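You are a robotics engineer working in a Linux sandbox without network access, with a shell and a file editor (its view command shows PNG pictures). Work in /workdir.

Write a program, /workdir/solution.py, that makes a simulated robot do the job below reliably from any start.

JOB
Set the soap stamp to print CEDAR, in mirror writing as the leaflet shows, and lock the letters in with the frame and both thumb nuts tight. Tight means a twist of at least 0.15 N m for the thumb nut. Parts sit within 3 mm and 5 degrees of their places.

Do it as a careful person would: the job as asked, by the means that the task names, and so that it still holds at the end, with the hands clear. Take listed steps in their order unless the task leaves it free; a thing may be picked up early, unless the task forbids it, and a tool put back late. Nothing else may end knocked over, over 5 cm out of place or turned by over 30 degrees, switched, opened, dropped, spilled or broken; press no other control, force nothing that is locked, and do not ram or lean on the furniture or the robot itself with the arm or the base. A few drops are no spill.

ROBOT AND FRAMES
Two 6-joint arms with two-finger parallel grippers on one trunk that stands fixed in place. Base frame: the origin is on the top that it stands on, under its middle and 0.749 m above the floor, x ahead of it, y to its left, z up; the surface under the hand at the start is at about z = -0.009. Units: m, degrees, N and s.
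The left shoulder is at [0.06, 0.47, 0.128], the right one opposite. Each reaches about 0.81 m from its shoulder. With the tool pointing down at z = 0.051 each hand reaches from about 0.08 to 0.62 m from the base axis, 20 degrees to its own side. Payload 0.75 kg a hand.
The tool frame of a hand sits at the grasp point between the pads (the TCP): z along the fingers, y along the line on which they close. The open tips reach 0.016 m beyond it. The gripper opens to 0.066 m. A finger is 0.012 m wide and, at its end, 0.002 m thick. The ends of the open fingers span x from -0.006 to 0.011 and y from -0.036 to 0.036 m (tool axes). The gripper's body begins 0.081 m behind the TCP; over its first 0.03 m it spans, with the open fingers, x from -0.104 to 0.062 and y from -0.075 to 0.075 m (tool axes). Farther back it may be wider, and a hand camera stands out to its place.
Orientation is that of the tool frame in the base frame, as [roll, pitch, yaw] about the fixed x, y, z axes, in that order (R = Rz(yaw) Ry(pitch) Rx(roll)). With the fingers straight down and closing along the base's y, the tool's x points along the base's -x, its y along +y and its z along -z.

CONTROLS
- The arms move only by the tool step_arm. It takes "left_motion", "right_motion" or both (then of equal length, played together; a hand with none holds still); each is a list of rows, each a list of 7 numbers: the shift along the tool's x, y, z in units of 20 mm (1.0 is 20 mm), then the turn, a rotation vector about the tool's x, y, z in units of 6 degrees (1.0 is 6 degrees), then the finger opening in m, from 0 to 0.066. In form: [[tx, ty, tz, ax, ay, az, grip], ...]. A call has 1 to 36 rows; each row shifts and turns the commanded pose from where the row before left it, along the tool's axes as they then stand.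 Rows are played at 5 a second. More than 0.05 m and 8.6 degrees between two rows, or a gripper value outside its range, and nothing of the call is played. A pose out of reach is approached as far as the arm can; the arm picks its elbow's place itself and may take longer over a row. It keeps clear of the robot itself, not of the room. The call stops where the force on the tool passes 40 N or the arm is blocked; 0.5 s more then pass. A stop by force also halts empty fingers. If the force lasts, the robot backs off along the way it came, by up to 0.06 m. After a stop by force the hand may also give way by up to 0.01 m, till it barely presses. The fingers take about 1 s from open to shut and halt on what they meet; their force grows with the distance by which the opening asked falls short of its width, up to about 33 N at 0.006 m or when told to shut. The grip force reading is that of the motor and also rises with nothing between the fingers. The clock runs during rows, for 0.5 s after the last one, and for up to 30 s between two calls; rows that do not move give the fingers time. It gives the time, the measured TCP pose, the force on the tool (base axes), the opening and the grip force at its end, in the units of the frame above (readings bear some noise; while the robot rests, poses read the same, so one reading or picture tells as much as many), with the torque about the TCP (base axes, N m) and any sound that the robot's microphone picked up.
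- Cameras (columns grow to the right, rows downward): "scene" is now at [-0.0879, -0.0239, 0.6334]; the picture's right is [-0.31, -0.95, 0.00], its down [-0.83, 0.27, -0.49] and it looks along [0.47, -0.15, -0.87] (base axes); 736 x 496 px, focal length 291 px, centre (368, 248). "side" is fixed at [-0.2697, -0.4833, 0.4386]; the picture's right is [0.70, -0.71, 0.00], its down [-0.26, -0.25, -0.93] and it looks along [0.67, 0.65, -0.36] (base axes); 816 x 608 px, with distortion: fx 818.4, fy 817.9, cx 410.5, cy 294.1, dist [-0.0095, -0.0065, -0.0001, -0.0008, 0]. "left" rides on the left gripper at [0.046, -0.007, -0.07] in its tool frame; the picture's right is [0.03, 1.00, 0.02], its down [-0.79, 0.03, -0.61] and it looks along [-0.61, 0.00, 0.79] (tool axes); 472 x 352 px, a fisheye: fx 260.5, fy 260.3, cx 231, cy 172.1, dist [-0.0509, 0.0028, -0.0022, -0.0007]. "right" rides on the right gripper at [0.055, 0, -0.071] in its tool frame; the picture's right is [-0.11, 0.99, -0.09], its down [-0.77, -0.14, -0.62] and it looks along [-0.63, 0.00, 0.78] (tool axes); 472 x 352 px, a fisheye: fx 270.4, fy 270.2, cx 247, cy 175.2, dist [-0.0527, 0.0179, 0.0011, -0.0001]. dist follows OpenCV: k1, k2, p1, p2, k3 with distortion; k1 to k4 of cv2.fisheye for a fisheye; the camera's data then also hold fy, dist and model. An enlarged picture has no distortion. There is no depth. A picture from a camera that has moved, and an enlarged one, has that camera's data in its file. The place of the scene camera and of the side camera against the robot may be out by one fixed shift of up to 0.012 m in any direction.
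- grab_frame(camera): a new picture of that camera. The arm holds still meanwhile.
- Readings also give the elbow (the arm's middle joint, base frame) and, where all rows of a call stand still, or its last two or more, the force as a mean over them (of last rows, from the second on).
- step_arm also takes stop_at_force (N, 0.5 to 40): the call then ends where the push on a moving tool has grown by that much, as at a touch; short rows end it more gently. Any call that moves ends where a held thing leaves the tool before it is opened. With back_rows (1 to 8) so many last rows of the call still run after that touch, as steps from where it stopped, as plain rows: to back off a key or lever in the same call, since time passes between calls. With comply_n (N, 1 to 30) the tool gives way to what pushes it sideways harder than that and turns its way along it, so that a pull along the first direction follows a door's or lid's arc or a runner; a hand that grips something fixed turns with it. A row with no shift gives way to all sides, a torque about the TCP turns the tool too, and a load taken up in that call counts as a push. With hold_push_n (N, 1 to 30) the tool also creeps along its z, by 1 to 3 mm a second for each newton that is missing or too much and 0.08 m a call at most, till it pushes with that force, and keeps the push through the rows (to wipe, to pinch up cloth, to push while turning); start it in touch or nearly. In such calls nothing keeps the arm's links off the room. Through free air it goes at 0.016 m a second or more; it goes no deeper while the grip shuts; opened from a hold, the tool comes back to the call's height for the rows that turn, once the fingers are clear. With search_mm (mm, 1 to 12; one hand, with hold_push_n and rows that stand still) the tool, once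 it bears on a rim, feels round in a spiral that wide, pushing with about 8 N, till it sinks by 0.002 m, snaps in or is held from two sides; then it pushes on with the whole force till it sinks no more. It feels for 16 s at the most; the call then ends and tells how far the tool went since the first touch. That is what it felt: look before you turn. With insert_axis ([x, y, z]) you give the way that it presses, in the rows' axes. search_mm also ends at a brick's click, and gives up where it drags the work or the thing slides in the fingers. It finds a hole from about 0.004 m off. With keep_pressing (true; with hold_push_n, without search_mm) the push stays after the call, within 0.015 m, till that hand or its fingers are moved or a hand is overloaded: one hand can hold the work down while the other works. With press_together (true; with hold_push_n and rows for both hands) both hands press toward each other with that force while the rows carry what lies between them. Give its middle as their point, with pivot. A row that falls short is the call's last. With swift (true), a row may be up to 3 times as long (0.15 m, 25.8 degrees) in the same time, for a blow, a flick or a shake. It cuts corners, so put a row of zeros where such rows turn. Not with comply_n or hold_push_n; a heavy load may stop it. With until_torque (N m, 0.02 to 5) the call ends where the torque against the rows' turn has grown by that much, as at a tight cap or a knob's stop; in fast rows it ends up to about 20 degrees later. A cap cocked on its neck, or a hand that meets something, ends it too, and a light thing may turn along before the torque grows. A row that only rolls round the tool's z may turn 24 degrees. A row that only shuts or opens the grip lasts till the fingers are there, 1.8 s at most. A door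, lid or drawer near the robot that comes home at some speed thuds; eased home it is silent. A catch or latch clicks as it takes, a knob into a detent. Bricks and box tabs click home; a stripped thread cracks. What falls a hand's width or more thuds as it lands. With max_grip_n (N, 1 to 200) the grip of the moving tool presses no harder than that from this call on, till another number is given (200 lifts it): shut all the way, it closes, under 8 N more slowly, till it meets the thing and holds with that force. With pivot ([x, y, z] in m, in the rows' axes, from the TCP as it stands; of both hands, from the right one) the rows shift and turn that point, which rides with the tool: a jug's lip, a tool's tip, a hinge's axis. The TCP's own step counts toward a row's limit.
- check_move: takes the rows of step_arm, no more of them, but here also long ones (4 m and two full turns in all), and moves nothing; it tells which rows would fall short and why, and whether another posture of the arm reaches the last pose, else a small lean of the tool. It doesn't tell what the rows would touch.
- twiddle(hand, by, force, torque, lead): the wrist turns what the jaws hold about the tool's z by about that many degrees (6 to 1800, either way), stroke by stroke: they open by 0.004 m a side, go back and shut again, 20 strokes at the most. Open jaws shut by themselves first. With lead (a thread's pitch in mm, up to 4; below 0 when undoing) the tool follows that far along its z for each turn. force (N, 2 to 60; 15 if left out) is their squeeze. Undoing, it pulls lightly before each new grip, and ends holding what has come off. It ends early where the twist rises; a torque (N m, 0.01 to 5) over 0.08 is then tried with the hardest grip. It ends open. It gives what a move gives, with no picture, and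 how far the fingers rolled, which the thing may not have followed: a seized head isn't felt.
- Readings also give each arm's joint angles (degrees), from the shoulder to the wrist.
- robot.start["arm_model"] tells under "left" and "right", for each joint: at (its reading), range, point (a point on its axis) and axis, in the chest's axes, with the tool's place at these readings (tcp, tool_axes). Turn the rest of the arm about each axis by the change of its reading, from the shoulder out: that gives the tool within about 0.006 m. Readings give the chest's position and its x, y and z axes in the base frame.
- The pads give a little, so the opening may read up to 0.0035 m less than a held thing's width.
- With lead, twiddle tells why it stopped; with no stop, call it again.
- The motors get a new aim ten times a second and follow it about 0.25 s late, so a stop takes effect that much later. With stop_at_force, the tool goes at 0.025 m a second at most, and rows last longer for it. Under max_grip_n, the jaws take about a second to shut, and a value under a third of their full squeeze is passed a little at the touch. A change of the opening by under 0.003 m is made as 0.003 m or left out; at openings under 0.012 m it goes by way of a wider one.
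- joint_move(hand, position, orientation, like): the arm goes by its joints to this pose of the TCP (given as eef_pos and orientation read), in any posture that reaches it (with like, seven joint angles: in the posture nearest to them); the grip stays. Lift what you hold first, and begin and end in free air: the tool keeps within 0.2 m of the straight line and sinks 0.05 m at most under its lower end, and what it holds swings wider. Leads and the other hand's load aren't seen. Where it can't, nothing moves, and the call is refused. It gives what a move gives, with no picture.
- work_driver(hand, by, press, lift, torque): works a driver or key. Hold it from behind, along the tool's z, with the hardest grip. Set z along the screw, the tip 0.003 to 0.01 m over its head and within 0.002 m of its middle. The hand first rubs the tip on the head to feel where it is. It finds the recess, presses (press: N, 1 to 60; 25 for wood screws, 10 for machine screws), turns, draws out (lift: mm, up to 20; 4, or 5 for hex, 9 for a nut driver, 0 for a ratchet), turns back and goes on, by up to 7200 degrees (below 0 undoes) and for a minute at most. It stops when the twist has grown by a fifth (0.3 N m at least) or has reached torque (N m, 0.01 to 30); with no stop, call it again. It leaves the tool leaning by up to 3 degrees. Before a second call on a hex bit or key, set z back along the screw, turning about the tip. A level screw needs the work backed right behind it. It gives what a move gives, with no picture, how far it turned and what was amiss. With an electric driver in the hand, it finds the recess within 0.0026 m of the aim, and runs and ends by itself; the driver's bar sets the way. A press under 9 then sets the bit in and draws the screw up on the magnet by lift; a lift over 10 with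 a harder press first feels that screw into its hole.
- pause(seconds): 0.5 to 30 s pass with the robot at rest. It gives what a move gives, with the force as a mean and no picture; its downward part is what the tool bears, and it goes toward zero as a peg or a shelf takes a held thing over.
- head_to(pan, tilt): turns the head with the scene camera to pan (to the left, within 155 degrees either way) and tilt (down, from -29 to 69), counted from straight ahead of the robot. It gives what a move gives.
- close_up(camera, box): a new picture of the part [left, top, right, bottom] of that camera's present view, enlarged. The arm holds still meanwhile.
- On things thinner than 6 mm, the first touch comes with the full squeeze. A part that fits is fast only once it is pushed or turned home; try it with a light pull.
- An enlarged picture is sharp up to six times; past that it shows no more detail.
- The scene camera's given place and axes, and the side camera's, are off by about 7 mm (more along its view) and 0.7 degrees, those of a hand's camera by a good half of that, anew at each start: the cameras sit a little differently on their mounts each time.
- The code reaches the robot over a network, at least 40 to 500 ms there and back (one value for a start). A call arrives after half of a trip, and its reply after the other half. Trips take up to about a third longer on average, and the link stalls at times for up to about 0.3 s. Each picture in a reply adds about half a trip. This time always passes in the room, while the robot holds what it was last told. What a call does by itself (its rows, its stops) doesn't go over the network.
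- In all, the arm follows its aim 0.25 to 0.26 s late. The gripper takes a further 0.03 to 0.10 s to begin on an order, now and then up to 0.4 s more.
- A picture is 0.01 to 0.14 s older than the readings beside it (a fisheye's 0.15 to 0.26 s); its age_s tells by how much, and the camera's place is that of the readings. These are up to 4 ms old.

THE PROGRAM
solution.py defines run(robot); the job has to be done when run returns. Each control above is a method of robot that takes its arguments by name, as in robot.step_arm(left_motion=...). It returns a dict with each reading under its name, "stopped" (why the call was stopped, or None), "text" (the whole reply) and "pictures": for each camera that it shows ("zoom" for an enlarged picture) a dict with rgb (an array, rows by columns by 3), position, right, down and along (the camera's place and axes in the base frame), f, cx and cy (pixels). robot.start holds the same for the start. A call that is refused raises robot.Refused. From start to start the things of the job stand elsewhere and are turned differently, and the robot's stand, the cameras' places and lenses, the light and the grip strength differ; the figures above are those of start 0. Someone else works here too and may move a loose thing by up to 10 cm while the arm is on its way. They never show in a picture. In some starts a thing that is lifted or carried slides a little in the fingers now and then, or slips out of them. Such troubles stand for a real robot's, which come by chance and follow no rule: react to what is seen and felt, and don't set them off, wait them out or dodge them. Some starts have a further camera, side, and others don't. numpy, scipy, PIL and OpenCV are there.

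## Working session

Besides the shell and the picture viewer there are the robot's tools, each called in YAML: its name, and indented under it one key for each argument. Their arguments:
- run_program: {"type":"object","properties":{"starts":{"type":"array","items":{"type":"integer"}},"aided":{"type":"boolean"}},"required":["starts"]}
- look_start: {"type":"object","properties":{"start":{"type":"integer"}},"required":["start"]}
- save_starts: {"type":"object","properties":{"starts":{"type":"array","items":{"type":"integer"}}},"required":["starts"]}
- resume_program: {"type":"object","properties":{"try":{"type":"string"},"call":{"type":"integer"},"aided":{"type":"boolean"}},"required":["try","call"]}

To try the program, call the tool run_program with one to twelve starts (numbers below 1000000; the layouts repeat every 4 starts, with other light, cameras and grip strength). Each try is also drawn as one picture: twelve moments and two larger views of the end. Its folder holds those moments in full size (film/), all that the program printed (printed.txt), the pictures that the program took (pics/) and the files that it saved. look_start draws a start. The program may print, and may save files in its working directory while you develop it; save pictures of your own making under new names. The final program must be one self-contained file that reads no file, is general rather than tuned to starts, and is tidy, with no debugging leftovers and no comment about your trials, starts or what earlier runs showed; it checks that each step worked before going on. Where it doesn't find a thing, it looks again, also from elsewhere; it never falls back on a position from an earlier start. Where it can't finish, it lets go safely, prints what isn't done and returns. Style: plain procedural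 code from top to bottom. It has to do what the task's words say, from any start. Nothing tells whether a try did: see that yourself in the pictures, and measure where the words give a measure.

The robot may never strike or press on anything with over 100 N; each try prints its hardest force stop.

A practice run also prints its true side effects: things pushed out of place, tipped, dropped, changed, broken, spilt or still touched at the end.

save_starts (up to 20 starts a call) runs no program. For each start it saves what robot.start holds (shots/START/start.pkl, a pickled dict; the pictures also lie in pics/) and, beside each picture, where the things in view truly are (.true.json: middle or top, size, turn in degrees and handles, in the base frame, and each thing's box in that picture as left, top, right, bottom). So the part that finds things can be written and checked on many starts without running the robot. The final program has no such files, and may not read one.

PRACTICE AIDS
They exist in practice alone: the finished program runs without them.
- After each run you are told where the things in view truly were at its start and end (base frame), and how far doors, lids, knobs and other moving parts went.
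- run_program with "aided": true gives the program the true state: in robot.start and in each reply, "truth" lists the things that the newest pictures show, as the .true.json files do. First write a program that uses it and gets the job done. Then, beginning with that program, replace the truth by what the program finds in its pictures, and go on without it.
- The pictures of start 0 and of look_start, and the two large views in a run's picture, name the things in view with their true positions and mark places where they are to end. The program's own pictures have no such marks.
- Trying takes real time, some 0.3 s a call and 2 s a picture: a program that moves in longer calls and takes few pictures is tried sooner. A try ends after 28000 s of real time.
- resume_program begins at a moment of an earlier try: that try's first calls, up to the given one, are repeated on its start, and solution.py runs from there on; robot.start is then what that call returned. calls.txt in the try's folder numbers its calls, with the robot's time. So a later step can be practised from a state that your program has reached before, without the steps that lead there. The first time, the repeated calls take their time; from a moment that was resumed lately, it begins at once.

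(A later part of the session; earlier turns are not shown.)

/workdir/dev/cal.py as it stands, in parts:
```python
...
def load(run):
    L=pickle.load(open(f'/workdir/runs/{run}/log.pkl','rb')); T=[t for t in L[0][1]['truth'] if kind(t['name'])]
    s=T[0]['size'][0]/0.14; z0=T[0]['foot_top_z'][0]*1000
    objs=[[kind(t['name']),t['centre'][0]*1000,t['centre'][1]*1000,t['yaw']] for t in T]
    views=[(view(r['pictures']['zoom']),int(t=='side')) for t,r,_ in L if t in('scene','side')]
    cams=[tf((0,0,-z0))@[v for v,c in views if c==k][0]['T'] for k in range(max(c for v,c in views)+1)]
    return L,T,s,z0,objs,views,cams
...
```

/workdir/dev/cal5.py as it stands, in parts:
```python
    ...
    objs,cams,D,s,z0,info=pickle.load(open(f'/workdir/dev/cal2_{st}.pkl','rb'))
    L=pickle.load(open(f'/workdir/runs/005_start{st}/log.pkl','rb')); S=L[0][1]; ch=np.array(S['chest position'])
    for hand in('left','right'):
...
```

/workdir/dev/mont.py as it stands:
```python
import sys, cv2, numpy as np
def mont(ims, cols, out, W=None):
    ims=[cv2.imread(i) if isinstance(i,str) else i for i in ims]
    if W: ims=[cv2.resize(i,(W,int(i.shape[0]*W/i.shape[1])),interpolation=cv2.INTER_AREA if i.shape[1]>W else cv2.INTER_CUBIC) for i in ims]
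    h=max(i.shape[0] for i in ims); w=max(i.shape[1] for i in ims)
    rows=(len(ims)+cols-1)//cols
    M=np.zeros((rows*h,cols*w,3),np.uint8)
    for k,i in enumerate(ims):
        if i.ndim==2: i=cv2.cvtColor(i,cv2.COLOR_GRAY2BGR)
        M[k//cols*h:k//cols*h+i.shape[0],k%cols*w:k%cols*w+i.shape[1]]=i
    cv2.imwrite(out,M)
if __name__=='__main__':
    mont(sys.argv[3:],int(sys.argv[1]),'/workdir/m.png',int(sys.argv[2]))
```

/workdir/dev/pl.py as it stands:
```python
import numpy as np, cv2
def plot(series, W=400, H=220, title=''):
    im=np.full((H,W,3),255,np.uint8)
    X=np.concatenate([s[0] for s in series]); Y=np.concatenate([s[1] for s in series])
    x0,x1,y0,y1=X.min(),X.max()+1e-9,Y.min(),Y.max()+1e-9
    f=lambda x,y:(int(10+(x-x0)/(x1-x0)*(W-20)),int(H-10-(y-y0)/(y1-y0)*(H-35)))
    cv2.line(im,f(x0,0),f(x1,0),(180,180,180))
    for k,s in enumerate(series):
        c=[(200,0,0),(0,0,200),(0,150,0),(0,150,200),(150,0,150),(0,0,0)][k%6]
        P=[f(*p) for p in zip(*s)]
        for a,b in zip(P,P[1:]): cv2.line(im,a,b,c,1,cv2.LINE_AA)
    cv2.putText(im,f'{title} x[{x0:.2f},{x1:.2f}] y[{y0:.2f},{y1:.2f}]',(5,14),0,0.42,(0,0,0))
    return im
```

```bash
cd /workdir
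mkdir -p src; cat > src/a_geo.py <<'E'
"""Set the soap stamp to CEDAR, put the keeper frame on and tighten both thumb nuts.

Lengths are in mm and angles in degrees. Poses are 4 x 4 matrices in the frame of the kit board (z = 0 on
its top). The parts are found by fitting their edges to pictures; the same fits calibrate the arms.
"""
import itertools

import cv2
import numpy as np
from numpy.linalg import inv, norm
from scipy.spatial import ConvexHull
from scipy.spatial.transform import Rotation

# Proportions of the kit, in units that are scaled to the kit at hand.
HOLDER_X, HOLDER_Y, HOLDER_FOOT, HOLDER_TOP = 70.0, 25.05, 1.9, 19.6
POCKET_X, POCKET_Y, POCKET_FLOOR = 41.9, 14.85, 11.2
STUD_X, STUD_R, STUD_TIP_R, STUD_TOP = 54.75, 3.53, 2.64, 32.35
BLOCK_X, BLOCK_Y, BLOCK_TOP, FOOT_Y, FOOT_TOP = 7.9, 9.76, 27.55, 13.43, 8.38
LETTER_TOP, STROKE_R = 29.9, 1.25
FRAME_X, FRAME_Y, FRAME_TOP, WINDOW_X, WINDOW_Y, HOLE_R = 68.1, 19.67, 5.05, 41.47, 10.77, 4.03
NUT_R, NUT_FACE_R, NUT_BORE_R, NUT_TOP = 12.0, 10.8, 3.7, 10.75
STROKES = {
    "C": [[(-4.6, 4.4), (-2.05, 6.75), (1.15, 6.75), (3.6, 4.5), (4.5, 0), (3.6, -4.5), (1.15, -6.75),
           (-2.05, -6.75), (-4.6, -4.4)]],
    "E": [[(-4.4, 6.75), (4.5, 6.75), (4.5, -6.75), (-4.4, -6.75)], [(4.5, 0), (-2.55, 0)]],
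    "D": [[(4.5, 6.75), (-1.55, 6.75), (-3.6, 4.6), (-4.45, 0), (-3.6, -4.6), (-1.55, -6.75), (4.5, -6.75),
           (4.5, 6.75)]],
    "A": [[(-4.95, -6.75), (0, 6.75), (4.95, -6.75)], [(-3.4, -2.6), (3.4, -2.6)]],
    "R": [[(4.5, -6.75), (4.5, 6.75), (-1.65, 6.75), (-3.45, 5.4), (-4, 3.1), (-3.45, 0.9), (-1.65, -0.45),
           (4.5, -0.45)], [(-0.3, -0.45), (-4.45, -6.75)]],
    "T": [[(-4.95, 6.75), (4.95, 6.75)], [(0, 6.75), (0, -6.75)]],
    "L": [[(4.5, 6.75), (4.5, -6.75), (-4.5, -6.75)]],
    "M": [[(-4.95, -6.75), (-4.95, 6.75), (0, -1.7), (4.95, 6.75), (4.95, -6.75)]],
}
WORD = "CEDAR"
NUTS = ("nut 1", "nut 2")
HANDS = ("left", "right")
JOINTS = [0, 1, 3, 4, 5, 6]
TIP = 15.5
PAD_X = 3.0

shapes = {}
parts = {}
arms = {}
world = {}
random = np.random.default_rng(0)


# ---------------------------------------------------------------- poses

def pose(shift=(0, 0, 0), turn=(0, 0, 0)):
    out = np.eye(4)
    out[:3, :3] = cv2.Rodrigues(np.radians(np.array(turn, float)))[0]
    out[:3, 3] = shift
    return out


def up(height):
    return pose((0, 0, height))


def spin(angle):
    return pose(turn=(0, 0, angle))


def carry(frame, points):
    return points @ frame[:3, :3].T + frame[:3, 3]


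def about(pivot, twist):
    """The motion that turns by twist[3:] about a point and shifts by twist[:3]."""
    return pose(pivot + twist[:3], twist[3:]) @ pose(-pivot)


def difference(goal, now):
    """Shift and rotation vector that lead from one pose to another."""
    turn = Rotation.from_matrix(goal[:3, :3] @ now[:3, :3].T).as_rotvec(degrees=True)
    return np.r_[goal[:3, 3] - now[:3, 3], turn]


def heading(frame):
    return np.degrees(np.arctan2(frame[1, 0], frame[0, 0]))


def tilt(frame):
    return np.degrees(np.arccos(np.clip(frame[2, 2], -1, 1)))


def sized(length):
    return np.array(length, float) * world["scale"]


def scaled(frame):
    return frame @ np.diag([world["scale"]] * 3 + [1])


# ---------------------------------------------------------------- shapes
# Edges are rows of point and direction; solids are convex, given by their corners.

def line(a, b, spacing=1.6):
    a, b = np.array(a, float), np.array(b, float)
    count = max(1, int(norm(b - a) / spacing) - 1)
    along = (np.arange(count)[:, None] + 1) / (count + 1)
    return [np.c_[a + along * (b - a), np.tile((b - a) / norm(b - a), (count, 1))]]


def rectangle(x, y, z, spacing=1.6):
    return [edge for s in (1, -1) for edge in line((-x, s * y, z), (x, s * y, z), spacing)
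            + line((s * x, -y, z), (s * x, y, z), spacing)]


def uprights(x, y, low, high):
    return [line((a * x, b * y, low), (a * x, b * y, high))[0] for a in (1, -1) for b in (1, -1)]


def circle(x, radius, z, count):
    a = np.arange(count) * 2 * np.pi / count
    return [np.c_[x + radius * np.cos(a), radius * np.sin(a), z + 0 * a, -np.sin(a), np.cos(a), 0 * a]]


def box(xs, ys, zs):
    return [np.array(list(itertools.product(xs, ys, zs)), float)]


def walls(x, y, inner_x, inner_y, zs):
    return [solid for s in (1, -1) for solid in box((s * inner_x, s * x), (-y, y), zs)
            + box((-x, x), (s * inner_y, s * y), zs)]


def drum(x, radius, low, high):
    return [np.concatenate(circle(x, radius, low, 16) + circle(x, radius, high, 16))[:, :3]]


def planes(corners):
    return np.unique(ConvexHull(corners).equations.round(5), axis=0)


def letter_outline(letter):
    """The rim of a raised letter; its outside lies to the right of each edge's direction."""
    strokes = [np.array(pair, float) for path in STROKES[letter] for pair in zip(path, path[1:])]
    rim = []
    for a, b in strokes + [stroke[::-1] for stroke in strokes]:
        side = np.array([b[1] - a[1], a[0] - b[0]]) / norm(b - a) * STROKE_R
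        rim += line((*(a + side), LETTER_TOP), (*(b + side), LETTER_TOP), 1.0)
    rim = np.concatenate(rim)
    for a, b in strokes:
        share = np.clip((rim[:, :2] - a) @ (b - a) / norm(b - a) ** 2, 0, 1)
        rim = rim[norm(rim[:, :2] - a - share[:, None] * (b - a), axis=1) > STROKE_R - 0.01]
    return rim


def add_shape(name, edges, solids, drums=(), rim=None):
    solids = solids + [drum(*each)[0] for each in drums]
    shapes[name] = {"edges": np.concatenate(edges), "drums": drums, "rim": rim,
                    "corners": np.concatenate(solids), "solids": [planes(each) for each in solids]}


def build_shapes():
    ends = (STUD_X, -STUD_X)
    add_shape("holder",
              rectangle(HOLDER_X, HOLDER_Y, HOLDER_TOP, 2) + rectangle(HOLDER_X, HOLDER_Y, HOLDER_FOOT, 6)
              + uprights(HOLDER_X, HOLDER_Y, HOLDER_FOOT, HOLDER_TOP) + rectangle(POCKET_X, POCKET_Y, HOLDER_TOP, 3)
              + [circle(x, STUD_TIP_R, STUD_TOP, 10)[0] for x in ends]
              + [circle(x, STUD_R, HOLDER_TOP, 12)[0] for x in ends],
              walls(HOLDER_X, HOLDER_Y, POCKET_X, POCKET_Y, (HOLDER_FOOT, HOLDER_TOP))
              + box((-HOLDER_X, HOLDER_X), (-HOLDER_Y, HOLDER_Y), (HOLDER_FOOT, POCKET_FLOOR)),
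              [(x, STUD_R, HOLDER_TOP - 0.5, STUD_TOP - 1.2) for x in ends])
    add_shape("frame",
              rectangle(FRAME_X, FRAME_Y, FRAME_TOP, 2) + rectangle(FRAME_X, FRAME_Y, 0, 4)
              + rectangle(WINDOW_X, WINDOW_Y, FRAME_TOP, 2) + rectangle(WINDOW_X, WINDOW_Y, 0, 4)
              + [circle(x, HOLE_R, FRAME_TOP, 24)[0] for x in ends],
              walls(FRAME_X, FRAME_Y, WINDOW_X, WINDOW_Y, (0, FRAME_TOP)))
    for name in NUTS:
        add_shape(name, circle(0, NUT_FACE_R, NUT_TOP, 28) + circle(0, NUT_BORE_R, NUT_TOP, 28)
                  + circle(0, NUT_R, 0.9, 40), drum(0, NUT_FACE_R, 0, NUT_TOP), [(0, NUT_R, 0.9, NUT_TOP - 1)])
    for letter in STROKES:
        add_shape(letter,
                  rectangle(BLOCK_X, BLOCK_Y, BLOCK_TOP) + uprights(BLOCK_X, BLOCK_Y, FOOT_TOP, BLOCK_TOP)
                  + rectangle(BLOCK_X, FOOT_Y, 0) + uprights(BLOCK_X, FOOT_Y, 0, FOOT_TOP)
                  + rectangle(BLOCK_X, FOOT_Y, FOOT_TOP)[::2]
                  + [line((a * BLOCK_X, b * BLOCK_Y, FOOT_TOP), (a * BLOCK_X, b * FOOT_Y, FOOT_TOP), 1)[0]
                     for a in (1, -1) for b in (1, -1)],
                  box((-BLOCK_X, BLOCK_X), (-FOOT_Y, FOOT_Y), (0, FOOT_TOP))
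                  + box((-BLOCK_X, BLOCK_X), (-BLOCK_Y, BLOCK_Y), (0, BLOCK_TOP))
                  + box((-5.8, 5.8), (-8, 8), (0, LETTER_TOP)), rim=letter_outline(letter))
    # A finger is in mm in the tool's frame, as it stands on the +y side with the gripper shut.
    add_shape("finger",
              line((8.32, -0.1, 15.56), (-1.48, -0.2, 15.31), 0.7) + line((-1.48, -0.2, 15.31), (-16.16, 3.92, -25))
              + line((8.26, 1.4, 15.87), (12.4, 10.69, -5), 1),
              [np.concatenate(box((-1.5, 8.3), (-0.2, 1.4), (15.8,)) + box((-18, 17.5), (4.4, 22), (-30,))),
               np.concatenate(box((-16, 16), (4, 19), (-22,)) + box((-24, 27), (6, 45), (-38, -60)))])
E
cat > src/b_vis.py <<'E'


# ---------------------------------------------------------------- fitting shapes to pictures
# A camera is a dict with its pose, its enlarged pictures and the fingers that stand before it.

def stated_pose(picture):
    out = pose(np.array(picture["position"]) * 1000)
    out[:3, :3] = Rotation.from_matrix(np.array([picture[k] for k in ("right", "down", "along")]).T).as_matrix()
    return out


def prepare(picture):
    """A picture with its exposure evened out, its grain measured and its lens data."""
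    rgb = np.sqrt(picture["rgb"].astype(np.float32) + 8)
    mix = np.array([[0.577, 0.577, 0.577], [1.06, -1.06, 0], [0.61, 0.61, -1.22]], np.float32)
    image = cv2.GaussianBlur(rgb @ mix.T * np.float32(200 / np.median(rgb)), (0, 0), 0.8)
    grain = np.median(norm(cv2.blur(image[:, 2:] - image[:, :-2], (1, 5)), axis=2)) / 2
    return {"rgb": picture["rgb"], "image": image, "grain": max(0.5, grain), "f": picture["f"], "maps": {},
            "centre": np.array([picture["cx"], picture["cy"]]) - 0.5, "size": np.array(image.shape[1::-1])}


def pixels(view, points):
    return points[..., :2] / np.maximum(points[..., 2:], 1) * view["f"] + view["centre"]


def normals(view, to_camera, edges):
    here = pixels(view, carry(to_camera, edges[:, :3]))
    step = pixels(view, carry(to_camera, edges[:, :3] + 0.1 * edges[:, 3:])) - here
    return here, np.c_[step[:, 1], -step[:, 0]] / (norm(step, axis=1)[:, None] + 1e-9)


def hidden(points, eye, frame, solids):
    """Which of the points lie behind these solids, as seen from the eye."""
    points, eye = carry(inv(frame), points), carry(inv(frame), eye)
    out = np.zeros(len(points), bool)
    for solid in solids:
        rate = (eye - points) @ solid[:, :3].T
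        cut = -(points @ solid[:, :3].T + solid[:, 3] + 0.1) / np.where(abs(rate) < 1e-9, 1e-9, rate)
        out |= np.where(rate < 0, cut, 0).max(1, initial=0) < np.where(rate < 0, 1, cut).min(1, initial=1)
    return out


def moved_edges(motion, edges):
    return np.c_[carry(motion, edges[:, :3]), edges[:, 3:] @ motion[:3, :3].T]


def finger_frames(tool, gap):
    return [tool @ np.diag([1, side, 1, 1]) @ pose((0, gap / 2, 0)) for side in (1, -1)]


def visible_edges(camera, name, place):
    """The edges of a part at this place that the camera can see."""
    shape, frame, eye = shapes[name], scaled(place), camera["pose"][:3, 3]
    local = carry(inv(frame), eye)
    edges = [shape["edges"]]
    for x, radius, low, high in shape["drums"]:
        half = np.arccos(min(1, radius / np.hypot(local[0] - x, local[1])))
        for a in np.arctan2(local[1], local[0] - x) + np.array([half, -half]):
            foot = (x + radius * np.cos(a), radius * np.sin(a))
            edges += line((*foot, low), (*foot, high), 1.2)
    edges = moved_edges(frame, np.concatenate(edges))
    edges = edges[~hidden(edges[:, :3], eye, frame, shape["solids"])]
    if shape["rim"] is not None and local[2] - LETTER_TOP > 0.6 * norm(local[:2]):
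        rim = shape["rim"]
        sight = (local - rim[:, :3]) / (local[2] - LETTER_TOP)
        edges = np.r_[edges, moved_edges(frame, rim[sight[:, 0] * rim[:, 4] - sight[:, 1] * rim[:, 3] < 0.08])]
    seen = np.zeros(len(edges), bool)
    for view in camera["views"]:
        seen |= inside(view, pixels(view, carry(inv(camera["pose"]), edges[:, :3])))
    edges = edges[seen]
    for other, there in parts.items():
        if other != name and len(edges):
            edges = edges[~hidden(edges[:, :3], eye, scaled(there), shapes[other]["solids"])]
    for finger in camera["fingers"]:
        padded = [solid - [0, 0, 0, 0.7] for solid in shapes["finger"]["solids"]]
        edges = edges[~hidden(edges[:, :3], eye, camera["pose"] @ finger, padded)]
    return edges


def inside(view, spots):
    return (spots > 4).all(-1) & (spots < view["size"] - 5).all(-1)


def edge_maps(view, blur):
    """For eight directions, how clearly an edge runs that way near each pixel."""
    if blur not in view["maps"]:
        smooth = cv2.GaussianBlur(view["image"], (0, 0), 0.8)
        dx, dy = cv2.Sobel(smooth, -1, 1, 0) / 8, cv2.Sobel(smooth, -1, 0, 1) / 8
        xx, yy, xy = (dx * dx).sum(2), (dy * dy).sum(2), (dx * dy).sum(2)
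        total = xx + yy + (1.5 + 2 * view["grain"]) ** 2
        maps = []
        for a in np.arange(8) * np.pi / 4:
            match = ((xx - yy) * np.cos(a) + 2 * xy * np.sin(a)) / total
            maps.append(cv2.GaussianBlur(np.maximum(match, 0.3 * match).astype(np.float32), (0, 0), blur))
        view["maps"][blur] = np.pad(np.array(maps)[:, 1:-1, 1:-1], ((0, 0), (1, 1), (1, 1)))
    return view["maps"][blur]


def search(camera, edges, pivot, spread, tries=1500):
    """The motion of these edges that best lays them on the pictures, by a narrowing random search."""
    edges = edges[random.permutation(len(edges))[:300]]
    to_camera, spread = inv(camera["pose"]), np.array(spread, float)
    best = np.zeros((1, 6))
    for width, blur in ((1, 3.5), (0.4, 3.5), (0.25, 3.5), (0.15, 1.5), (0.08, 1.5), (0.04, 1.5)):
        trial = np.r_[best, best[random.integers(len(best), size=tries)]
                      + random.normal(size=(tries, 6)) * width * (spread > 0)]
        turns = to_camera[:3, :3] @ Rotation.from_rotvec(trial[:, 3:] * spread[3:], degrees=True).as_matrix()
        shifts = carry(to_camera, pivot + trial[:, :3] * spread[:3])
        score = -0.001 * len(edges) * (trial ** 2).sum(1)
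        for view in camera["views"]:
            spots, across = normals(view, to_camera, edges)
            keep = inside(view, spots)
            way = np.round(np.arctan2(across[keep, 1], across[keep, 0]) * 8 / np.pi).astype(int) % 8
            spots = pixels(view, (edges[keep, :3] - pivot) @ turns.transpose(0, 2, 1) + shifts[:, None])
            spots = np.clip(spots + 0.5, 0, view["size"] - 1).astype(int)
            score += edge_maps(view, blur)[way, spots[..., 1], spots[..., 0]].sum(1)
        best = trial[np.argsort(-score)[:int(6 + 40 * width)]]
    return about(pivot, best[0] * spread)


def measure(camera, edges, reach):
    """For edge points: where they are, how a shift moves them across the edge in the picture, how many
    pixels off the picture's edge lies, and how clear that edge is."""
    to_camera, rows = inv(camera["pose"]), [np.zeros((0, 8))]
    for view in camera["views"]:
        spots, across = normals(view, to_camera, edges)
        keep = inside(view, spots)
        if not keep.any():
            continue
        spots, across, points = spots[keep], across[keep], edges[keep, :3]
        steps = np.arange(-reach - 1, reach + 1.1, 0.5)
        grid = (spots[:, None, None] + across[:, None, None] * steps[:, None, None]
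                + (across[:, ::-1] * [-1, 1])[:, None, None] * np.arange(-2, 3)[:, None])
        strip = cv2.remap(view["image"], grid.reshape(len(spots), -1, 2).astype(np.float32), None,
                          cv2.INTER_CUBIC, borderMode=cv2.BORDER_REPLICATE).reshape(len(spots), -1, 5, 3)
        slope = norm((strip[:, 2:] - strip[:, :-2]).mean(2), axis=2)
        askew = norm(strip[:, 1:-1, 4] - strip[:, 1:-1, 0], axis=2) / 4
        clear = np.clip((slope - 1.5 * askew) / view["grain"] / 2 - 0.5, 0, 1)
        peak = (slope[:, 1:-1] >= slope[:, 2:]) & (slope[:, 1:-1] > slope[:, :-2])
        merit = peak * (clear * slope ** 0.4)[:, 1:-1] * np.exp(-(steps[2:-2] / reach) ** 2)
        row, at = np.arange(len(spots)), merit.argmax(1) + 1
        before, top, after = slope[row, at - 1], slope[row, at], slope[row, at + 1]
        offset = steps[at + 1] + np.clip((before - after) / np.minimum(before - 2 * top + after, -1e-6), -1, 1) / 4
        local = carry(to_camera, points)
        rate = np.c_[across, -(across * local[:, :2]).sum(1) / local[:, 2]] * view["f"] / local[:, 2:]
        rows.append(np.c_[points, rate @ to_camera[:3, :3], offset, clear[row, at] * (merit.max(1) > 0)])
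    rows = np.concatenate(rows)
    return rows[:, :3], rows[:, 3:6], rows[:, 6], rows[:, 7]


def support(camera, edges):
    """The share of these edges that the pictures confirm."""
    _, _, offset, clear = measure(camera, edges, 2)
    return float(np.mean((abs(offset) < 1.2) * (clear > 0.2))) if len(offset) >= 15 else 0.0


def twist_rates(points, rate, pivot):
    return np.c_[rate, np.radians(np.cross(points - pivot, rate))]


def robust_step(rates, offset, clear, so_far, reach):
    """Least squares that discounts stray edges; the unknowns are in units of their expected spread."""
    step = np.zeros(rates.shape[1])
    for width in (0.6, 0.4, 0.25, 0.25, 0.25):
        weight = clear / (1 + ((offset - rates @ step) / max(0.7, width * reach)) ** 2) ** 2
        step = np.linalg.solve(rates.T @ (rates * weight[:, None]) + np.eye(len(step)),
                               rates.T @ (weight * offset) - so_far)
    return step


def align(camera, edges, pivot, spread, reaches=(5, 4, 3, 2, 2)):
    """The small motion that lays these edges exactly on the pictures."""
    motion, so_far = np.eye(4), np.zeros(6)
    for reach in reaches:
        points, rate, offset, clear = measure(camera, moved_edges(motion, edges), reach)
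        step = robust_step(twist_rates(points, rate, pivot) * spread, offset, clear, so_far, reach)
        so_far += step
        motion = about(pivot, step * spread) @ motion
    return motion


def fit_part(camera, name, place, spread, pivot=None, tries=500):
    """Where a part is, starting from a guess, and how well the pictures confirm it."""
    pivot = place[:3, 3] if pivot is None else pivot
    edges = visible_edges(camera, name, place)
    if len(edges) < 15:
        return place, 0.0
    if tries:
        place = search(camera, edges, pivot, spread, tries) @ place
    for reaches in ((5, 4, 3), (3, 2, 2)):
        place = align(camera, visible_edges(camera, name, place), pivot, spread, reaches) @ place
    return place, support(camera, visible_edges(camera, name, place))


def all_edges(camera, names):
    return np.concatenate([np.zeros((0, 6))] + [visible_edges(camera, name, parts[name]) for name in names])


def fit_camera(camera, names, pivot, spread, tries=0):
    """Correct a camera's pose from the parts that it sees; tells how well the pictures confirm it."""
    if tries:
        camera["pose"] = inv(search(camera, all_edges(camera, names), pivot, spread, tries)) @ camera["pose"]
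    for reaches in ((6, 5, 4), (3, 2, 2)):
        edges = all_edges(camera, names)
        camera["pose"] = inv(align(camera, edges, pivot, spread, reaches)) @ camera["pose"]
    return support(camera, edges)


def fit_layout(camera):
    """Fit the scene camera's height and lean over the board together with the places of all parts."""
    names, centre = list(parts), parts["holder"][:3, 3].copy()
    spread = np.array([[0, 0, 40, 2, 2, 0]] + [[10, 10, 3 * (name == "frame"), 0, 0, 5] for name in names], float)
    so_far = np.zeros(spread.size)
    for reach in (6, 6, 5, 4, 3, 3, 2, 2):
        rows = []
        for k, name in enumerate(names, 1):
            points, rate, offset, clear = measure(camera, visible_edges(camera, name, parts[name]), reach)
            rates = np.zeros((len(points), spread.size))
            rates[:, :6] = -twist_rates(points, rate, centre)
            rates[:, 6 * k:6 * k + 6] = twist_rates(points, rate, parts[name][:3, 3])
            rows.append(np.c_[rates * spread.ravel(), offset, clear])
        rows = np.concatenate(rows)
        step = robust_step(rows[:, :-2], rows[:, -2], rows[:, -1], so_far, reach)
        so_far += step
        twists = step.reshape(-1, 6) * spread
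        camera["pose"] = about(centre, twists[0]) @ camera["pose"]
        for name, twist in zip(names, twists[1:]):
            parts[name] = about(parts[name][:3, 3], twist) @ parts[name]


# ---------------------------------------------------------------- finding parts anywhere on the table

def tones(rgb):
    mix = np.array([[0.33, 0.33, 0.33], [1.2, -1.2, 0], [0.4, 0.4, -0.8]], np.float32)
    return np.log(rgb.astype(np.float32) + 15) @ mix.T


def plan_view(camera, view, height, cell):
    """A picture redrawn as from above for things at one height, and the place of each of its cells."""
    eye = camera["pose"][:3, 3]
    rays = np.c_[(box((0, 1), (0, 1), (0,))[0][:, :2] * view["size"] - view["centre"]) / view["f"], np.ones(4)]
    rays = rays @ camera["pose"][:3, :3].T
    corners = eye[:2] + rays[:, :2] * (height - eye[2]) / np.minimum(rays[:, 2:], -0.2)
    low, high = np.maximum(corners.min(0), (0, -550)), np.minimum(corners.max(0), (650, 550))
    xs, ys = np.meshgrid(np.arange(low[0], high[0], cell), np.arange(low[1], high[1], cell))
    grid = np.dstack([xs, ys, np.full_like(xs, height)])
    spots = pixels(view, carry(inv(camera["pose"]), grid)).astype(np.float32)
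    blur = max(0.5, 0.4 * cell * view["f"] / norm(grid.mean((0, 1)) - eye))
    smooth = cv2.GaussianBlur(tones(view["rgb"]), (0, 0), blur)
    return cv2.remap(smooth, spots, None, cv2.INTER_LINEAR, borderMode=cv2.BORDER_REPLICATE), grid, inside(view, spots)


def sketch(name, angle, cell, slant):
    """A part's look from above at this heading, and the area that counts; cell is in kit units."""
    board, black, steel, red, cream = (85, 115, 110), (48, 50, 52), (140, 143, 142), (180, 62, 42), (185, 175, 115)
    radius = 13 if name in STROKES else 22 if name in NUTS else 95
    cells = 2 * int(radius / cell) + 1
    canvas = np.zeros((4 * cells, 4 * cells, 4), np.uint8)

    def paint(outline, colour, depth=0.0, width=0.0):
        outline = np.array(outline, float)[:, :2] @ spin(angle)[:2, :2].T
        spots = ((np.r_[outline, outline + slant * depth] * 4 / cell + 2 * cells - 0.5) * 16).astype(np.int32)
        if width:
            cv2.polylines(canvas, [spots[:len(outline)]], False, (*colour, 255), int(width * 4 / cell), shift=4)
        else:
            cv2.fillConvexPoly(canvas, cv2.convexHull(spots), (*colour, 255), shift=4)

    def oblong(x, y):
        return box((-x, x), (-y, y), (0,))[0]

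    if name in STROKES:
        paint(oblong(BLOCK_X, BLOCK_Y) + [*(slant * 1.5 @ spin(angle)[:2, :2]), 0], black)
        for path in STROKES[name]:
            paint(path, cream, width=2.2 * STROKE_R)
    elif name in NUTS:
        paint(circle(0, NUT_R + 3, 0, 24)[0], board, NUT_TOP)
        paint(circle(0, NUT_R, 0, 24)[0], red, NUT_TOP)
        paint(circle(0, NUT_BORE_R, 0, 12)[0], (60, 25, 18))
    elif name == "holder":
        paint(oblong(HOLDER_X + 9, HOLDER_Y + 9), board, HOLDER_TOP)
        paint(oblong(HOLDER_X, HOLDER_Y), black, HOLDER_TOP)
        for x in (STUD_X, -STUD_X):
            paint(circle(x, STUD_R, 0, 12)[0], steel, HOLDER_TOP - STUD_TOP)
    else:
        paint(oblong(FRAME_X + 6, FRAME_Y + 6), (65, 90, 86), FRAME_TOP)
        for bar in walls(FRAME_X, FRAME_Y, WINDOW_X, WINDOW_Y, (0,)):
            paint(bar, steel, FRAME_TOP / 2)
        for x in (STUD_X, -STUD_X):
            paint(circle(x, HOLE_R, 0, 12)[0], black)
    area = canvas[..., 3:].astype(np.float32) / 255
    small = cv2.resize(np.dstack([tones(canvas[..., :3]) * area, area]), (cells, cells), interpolation=cv2.INTER_AREA)
    return small[..., :3] / np.maximum(small[..., 3:], 1e-3), small[..., 3]


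def likeness(plan, drawing, area):
    """Normalised correlation of a sketch with every spot of a plan view."""
    area = area / area.sum()
    drawing = drawing - (drawing * area[..., None]).sum((0, 1))
    energy = (drawing ** 2 * area[..., None]).sum()
    match = sum(cv2.filter2D(plan[..., k], -1, drawing[..., k] * area) for k in range(3))
    variance = cv2.filter2D((plan ** 2).sum(2), -1, area) - (cv2.filter2D(plan, -1, area) ** 2).sum(2)
    return match / np.sqrt(energy * (np.maximum(variance, 0) + 0.1 * energy))


def candidates(camera, name, floor=0.0, count=3):
    """The likeliest places of a part that stands upright at this height, with their likeness."""
    top = {"holder": HOLDER_TOP, "frame": FRAME_TOP}.get(name, NUT_TOP if name in NUTS else LETTER_TOP - 0.5)
    cell = 1.0 if name in STROKES else 2.0
    angles = range(0, 360, 10) if name in STROKES else [0] if name in NUTS else range(-180, 0, 4)
    found = []
    for view in camera["views"]:
        plan, grid, valid = plan_view(camera, view, floor + sized(top), sized(cell))
        sight = camera["pose"][:3, 3] - grid[valid].mean(0)
        scores = np.array([likeness(plan, *sketch(name, a, cell, sight[:2] / sight[2])) for a in angles])
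        best = scores.max(0) * valid
        for i, j in np.argwhere((best == cv2.dilate(best, np.ones((13, 13)))) & (best > 0.35)):
            found.append((best[i, j], pose((*grid[i, j, :2], floor), (0, 0, angles[scores[:, i, j].argmax()]))))
    kept = []
    for score, place in sorted(found, key=lambda each: -each[0]):
        if len(kept) < count and all(norm(place[:3, 3] - other[:3, 3]) > sized(12) for _, other in kept):
            kept.append((score, place))
    return kept
E
cat > dev/dbg.py <<'E'
def overlay(camera, names=None, z=1, extra=None):
    out = []
    for view in camera["views"]:
        im = cv2.resize(view["rgb"][..., ::-1], None, fx=z, fy=z, interpolation=cv2.INTER_CUBIC)
        one = dict(camera, views=[view])
        E = all_edges(one, parts if names is None else names)
        if extra is not None: E = np.r_[E, extra]
        P, _, off, cl = measure(one, E, 2)
        for u, g in zip(pixels(view, carry(inv(camera["pose"]), P)), (abs(off) < 1.2) & (cl > 0.2)):
            cv2.circle(im, tuple((((u + .5) * z - .5) * 16).astype(int)), 10, (0, 255, 0) if g else (0, 0, 255), -1, cv2.LINE_AA, 4)
        out.append(im)
    return out
np.set_printoptions(precision=2, suppress=True, linewidth=200)
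E
cat > t1.py <<'E'
import sys,time; sys.path.insert(0,'dev')
from mont import mont; import pickle
for f in('src/a_geo.py','src/b_vis.py','dev/dbg.py'): exec(open(f).read())
build_shapes(); ims=[]
for st in range(4):
    L=pickle.load(open(f'runs/005_start{st}/log.pkl','rb')); T=L[0][1]['truth']; parts.clear()
    w=[r['pictures']['zoom'] for t,r,_ in L if t=='scenew'][0]; t0=time.time()
    cam=dict(pose=stated_pose(w),views=[prepare(w)],fingers=[])
    res=[]
    for s in (0.85,.92,1,1.08,1.16,1.25,1.35):
        world['scale']=s; res+=[(c[0],s,c[1]) for c in candidates(cam,'holder',count=1)]
    sc,world['scale'],parts['holder']=max(res,key=lambda a:a[0]); print([round(float(r[0]),2) for r in res],parts['holder'][:3,3],heading(parts['holder']),time.time()-t0)
    for n in ['frame','nut 1']+list(STROKES):
        c=candidates(cam,n,7.5*(n=='frame')); print(n,[(round(float(a),2),*b[:2,3].round().tolist(),round(heading(b))) for a,b in c]); parts[n]=c[0][1]
        if n=='nut 1': parts['nut 2']=c[1][1]
    cam['views']=[prepare(r['pictures']['zoom']) for t,r,_ in L if t=='scene']; print(time.time()-t0)
    pl,su=fit_part(cam,'holder',parts['holder'],[12,5,20,0,0,2],tries=2000); print(pl[:3,3],su)
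    k=cam['pose'][2,3]/(cam['pose'][2,3]-pl[2,3]); world['scale']*=k; pl[:3,3]=cam['pose'][:3,3]+k*(pl[:3,3]-cam['pose'][:3,3]); parts['holder']=pl
    for n in parts: parts[n],su=fit_part(cam,n,parts[n],[2,2,0,0,0,2 if n in('frame','holder') else 5]); print(n,round(su,2),end='; ')
    fit_layout(cam); print('\n',world['scale'],cam['pose'][:3,3],[round(support(cam,visible_edges(cam,n,parts[n])),2) for n in parts],parts['frame'][2,3],time.time()-t0)
    if st==2: ims+=overlay(cam)[::2]
mont(ims,2,'m.png')
E
python3 t1.py
```

```text
[0.49, 0.47, 0.55, 0.59, 0.69, 0.66, 0.57] [278.24  20.63   0.  ] -108.0 11.684551477432251
frame [(0.71, 373.0, -3.0, -88)]
nut 1 [(0.77, 412.0, 149.0, 0), (0.68, 354.0, -168.0, 0), (0.6, 575.0, -20.0, 0)]
C [(0.74, 323.0, -147.0, 160), (0.62, 251.0, -184.0, 80), (0.56, 596.0, 82.0, 80)]
E [(0.71, 367.0, 209.0, 90), (0.57, 591.0, 67.0, -100), (0.53, 301.0, 220.0, -100)]
D [(0.74, 251.0, -184.0, 80), (0.66, 323.0, -147.0, -20), (0.58, 538.0, -75.0, -90)]
A [(0.78, 260.0, -129.0, 120), (0.67, 541.0, -59.0, -100), (0.61, 601.0, 98.0, -100)]
R [(0.79, 306.0, 155.0, -60), (0.58, 544.0, -42.0, -90), (0.54, 608.0, 114.0, -100)]
T [(0.77, 359.0, 151.0, -100), (0.63, 299.0, 215.0, 80), (0.56, 331.0, -47.0, -100)]
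L [(0.75, 301.0, 220.0, -100), (0.63, 357.0, 146.0, 80), (0.57, 335.0, 12.0, 30)]
M [(0.78, 305.0, -197.0, -100), (0.52, 262.0, -132.0, -40), (0.51, 229.0, 189.0, 170)]
44.720367670059204
[266.2   20.06  17.75] 0.9780380673499268
holder 0.98; frame 0.98; nut 1 0.93; nut 2 0.91; C 0.94; E 0.93; D 0.98; A 0.95; R 0.93; T 0.91; L 0.92; M 0.95; 
 1.1930329980150798 [-79.33   6.03 639.16] [0.98, 0.98, 0.9, 0.91, 0.98, 0.93, 0.98, 0.96, 0.92, 0.91, 0.92, 0.94] 7.388860069050019 46.10562038421631
[0.48, 0.5, 0.6, 0.66, 0.58, 0.53, 0.49] [263.31 137.67   0.  ] -96.00000000000001 10.467525005340576
frame [(0.68, 372.0, 142.0, -92)]
nut 1 [(0.75, 366.0, 298.0, 0), (0.75, 424.0, 20.0, 0), (0.66, 604.0, 95.0, 0)]
C [(0.75, 362.0, 21.0, -170), (0.65, 605.0, 169.0, -90), (0.61, 318.0, 303.0, 180)]
E [(0.77, 280.0, -46.0, -20), (0.67, 609.0, 186.0, -90), (0.52, 565.0, 141.0, -10)]
D [(0.72, 317.0, 303.0, 0), (0.71, 612.0, 203.0, -90), (0.59, 362.0, 21.0, 10)]
A [(0.81, 253.0, 243.0, 60), (0.77, 615.0, 220.0, -90), (0.71, 578.0, 51.0, -90)]
R [(0.73, 285.0, -10.0, 70), (0.68, 619.0, 238.0, -90), (0.57, 580.0, 68.0, -80)]
T [(0.76, 319.0, 265.0, -80), (0.57, 239.0, 303.0, 100), (0.55, 577.0, 29.0, 90)]
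L [(0.69, 238.0, 307.0, -80), (0.62, 578.0, 17.0, -90), (0.61, 320.0, 260.0, 100)]
M [(0.71, 359.0, -44.0, -80), (0.54, 255.0, 245.0, -140), (0.48, 566.0, 138.0, -90)]
42.09454107284546
[269.33 141.12 -10.57] 0.9720176730486009
holder 0.97; frame 0.99; nut 1 0.9; nut 2 0.84; C 0.91; E 0.92; D 0.86; A 0.92; R 0.86; T 0.91; L 0.96; M 0.9; 
 1.0624773163703414 [-72.63   4.85 642.46] [0.98, 0.99, 0.9, 0.85, 0.91, 0.9, 0.86, 0.92, 0.86, 0.91, 0.94, 0.91] 7.614435350166431 43.569934368133545
[0.5, 0.43, 0.56, 0.61, 0.64, 0.69, 0.59] [210.07  83.71   0.  ] -80.0 10.660916090011597
frame [(0.75, 321.0, 102.0, -92)]
nut 1 [(0.74, 334.0, 244.0, 0), (0.74, 371.0, -41.0, 0), (0.62, 591.0, 347.0, 0)]
C [(0.76, 300.0, -40.0, -40), (0.66, 221.0, -77.0, 150), (0.55, 492.0, 14.0, -90)]
E [(0.7, 271.0, 289.0, -50), (0.62, 491.0, 30.0, -90), (0.5, 184.0, 283.0, -90)]
D [(0.75, 222.0, -77.0, 150), (0.59, 490.0, 46.0, -90), (0.58, 299.0, -39.0, -30)]
A [(0.79, 195.0, 238.0, -160), (0.59, 489.0, 63.0, -80), (0.57, 222.0, 18.0, 90)]
R [(0.76, 232.0, -31.0, -30), (0.53, 488.0, 79.0, -90), (0.51, 286.0, 28.0, 0)]
T [(0.79, 261.0, 234.0, -80), (0.6, 182.0, 278.0, 90), (0.57, 278.0, 144.0, -90)]
L [(0.69, 184.0, 283.0, -90), (0.63, 262.0, 229.0, 100), (0.6, 278.0, 138.0, 100)]
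M [(0.7, 295.0, -99.0, -80), (0.52, 198.0, 240.0, 40), (0.46, 109.0, 338.0, 10)]
38.77754592895508
[217.87  85.93 -17.08] 0.9601226993865031
holder 0.96; frame 1.0; nut 1 0.92; nut 2 0.93; C 0.93; E 0.87; D 0.93; A 0.9; R 0.92; T 0.9; L 0.93; M 0.94; 
 1.2175691592449713 [-83.29   8.   637.69] [0.96, 1.0, 0.92, 0.92, 0.92, 0.86, 0.92, 0.9, 0.91, 0.91, 0.93, 0.94] 7.471762134834656 40.225545167922974
[0.49, 0.46, 0.56, 0.6, 0.69, 0.63, 0.55] [296.71 -11.76   0.  ] -100.0 12.070752620697021
frame [(0.79, 394.0, -12.0, -100), (0.38, 361.0, -7.0, -100), (0.37, 356.0, -28.0, -100)]
nut 1 [(0.76, 426.0, 132.0, 0), (0.7, 394.0, -167.0, 0), (0.59, 586.0, -84.0, 0)]
C [(0.74, 386.0, 166.0, -160), (0.67, 356.0, -139.0, 70), (0.62, 589.0, -12.0, -100)]
E [(0.76, 283.0, -124.0, 10), (0.63, 594.0, 4.0, -100), (0.54, 555.0, -153.0, -90)]
D [(0.8, 356.0, -139.0, -110), (0.66, 555.0, -136.0, -100), (0.64, 599.0, 20.0, -100)]
A [(0.82, 273.0, -188.0, -140), (0.71, 602.0, 36.0, -100), (0.7, 555.0, -120.0, -100)]
R [(0.77, 319.0, 120.0, -130), (0.59, 608.0, 51.0, -100), (0.58, 557.0, -103.0, -90)]
T [(0.81, 370.0, 126.0, -100), (0.62, 310.0, 182.0, 80), (0.57, 559.0, -121.0, 80)]
L [(0.75, 311.0, 187.0, -100), (0.67, 370.0, 120.0, 90), (0.58, 362.0, 47.0, -10)]
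M [(0.79, 338.0, -195.0, -100), (0.54, 274.0, -186.0, 60), (0.5, 318.0, 120.0, -130)]
48.88967752456665
[288.84 -11.17  12.35] 0.9817073170731707
holder 0.98; frame 0.99; nut 1 0.87; nut 2 0.94; C 0.95; E 0.88; D 0.92; A 0.89; R 0.89; T 0.92; L 0.9; M 0.93; 
 1.1827949140020204 [-80.02  -0.69 638.47] [0.98, 0.99, 0.88, 0.94, 0.92, 0.9, 0.92, 0.91, 0.89, 0.93, 0.9, 0.92] 7.772842974713824 50.41278576850891
```

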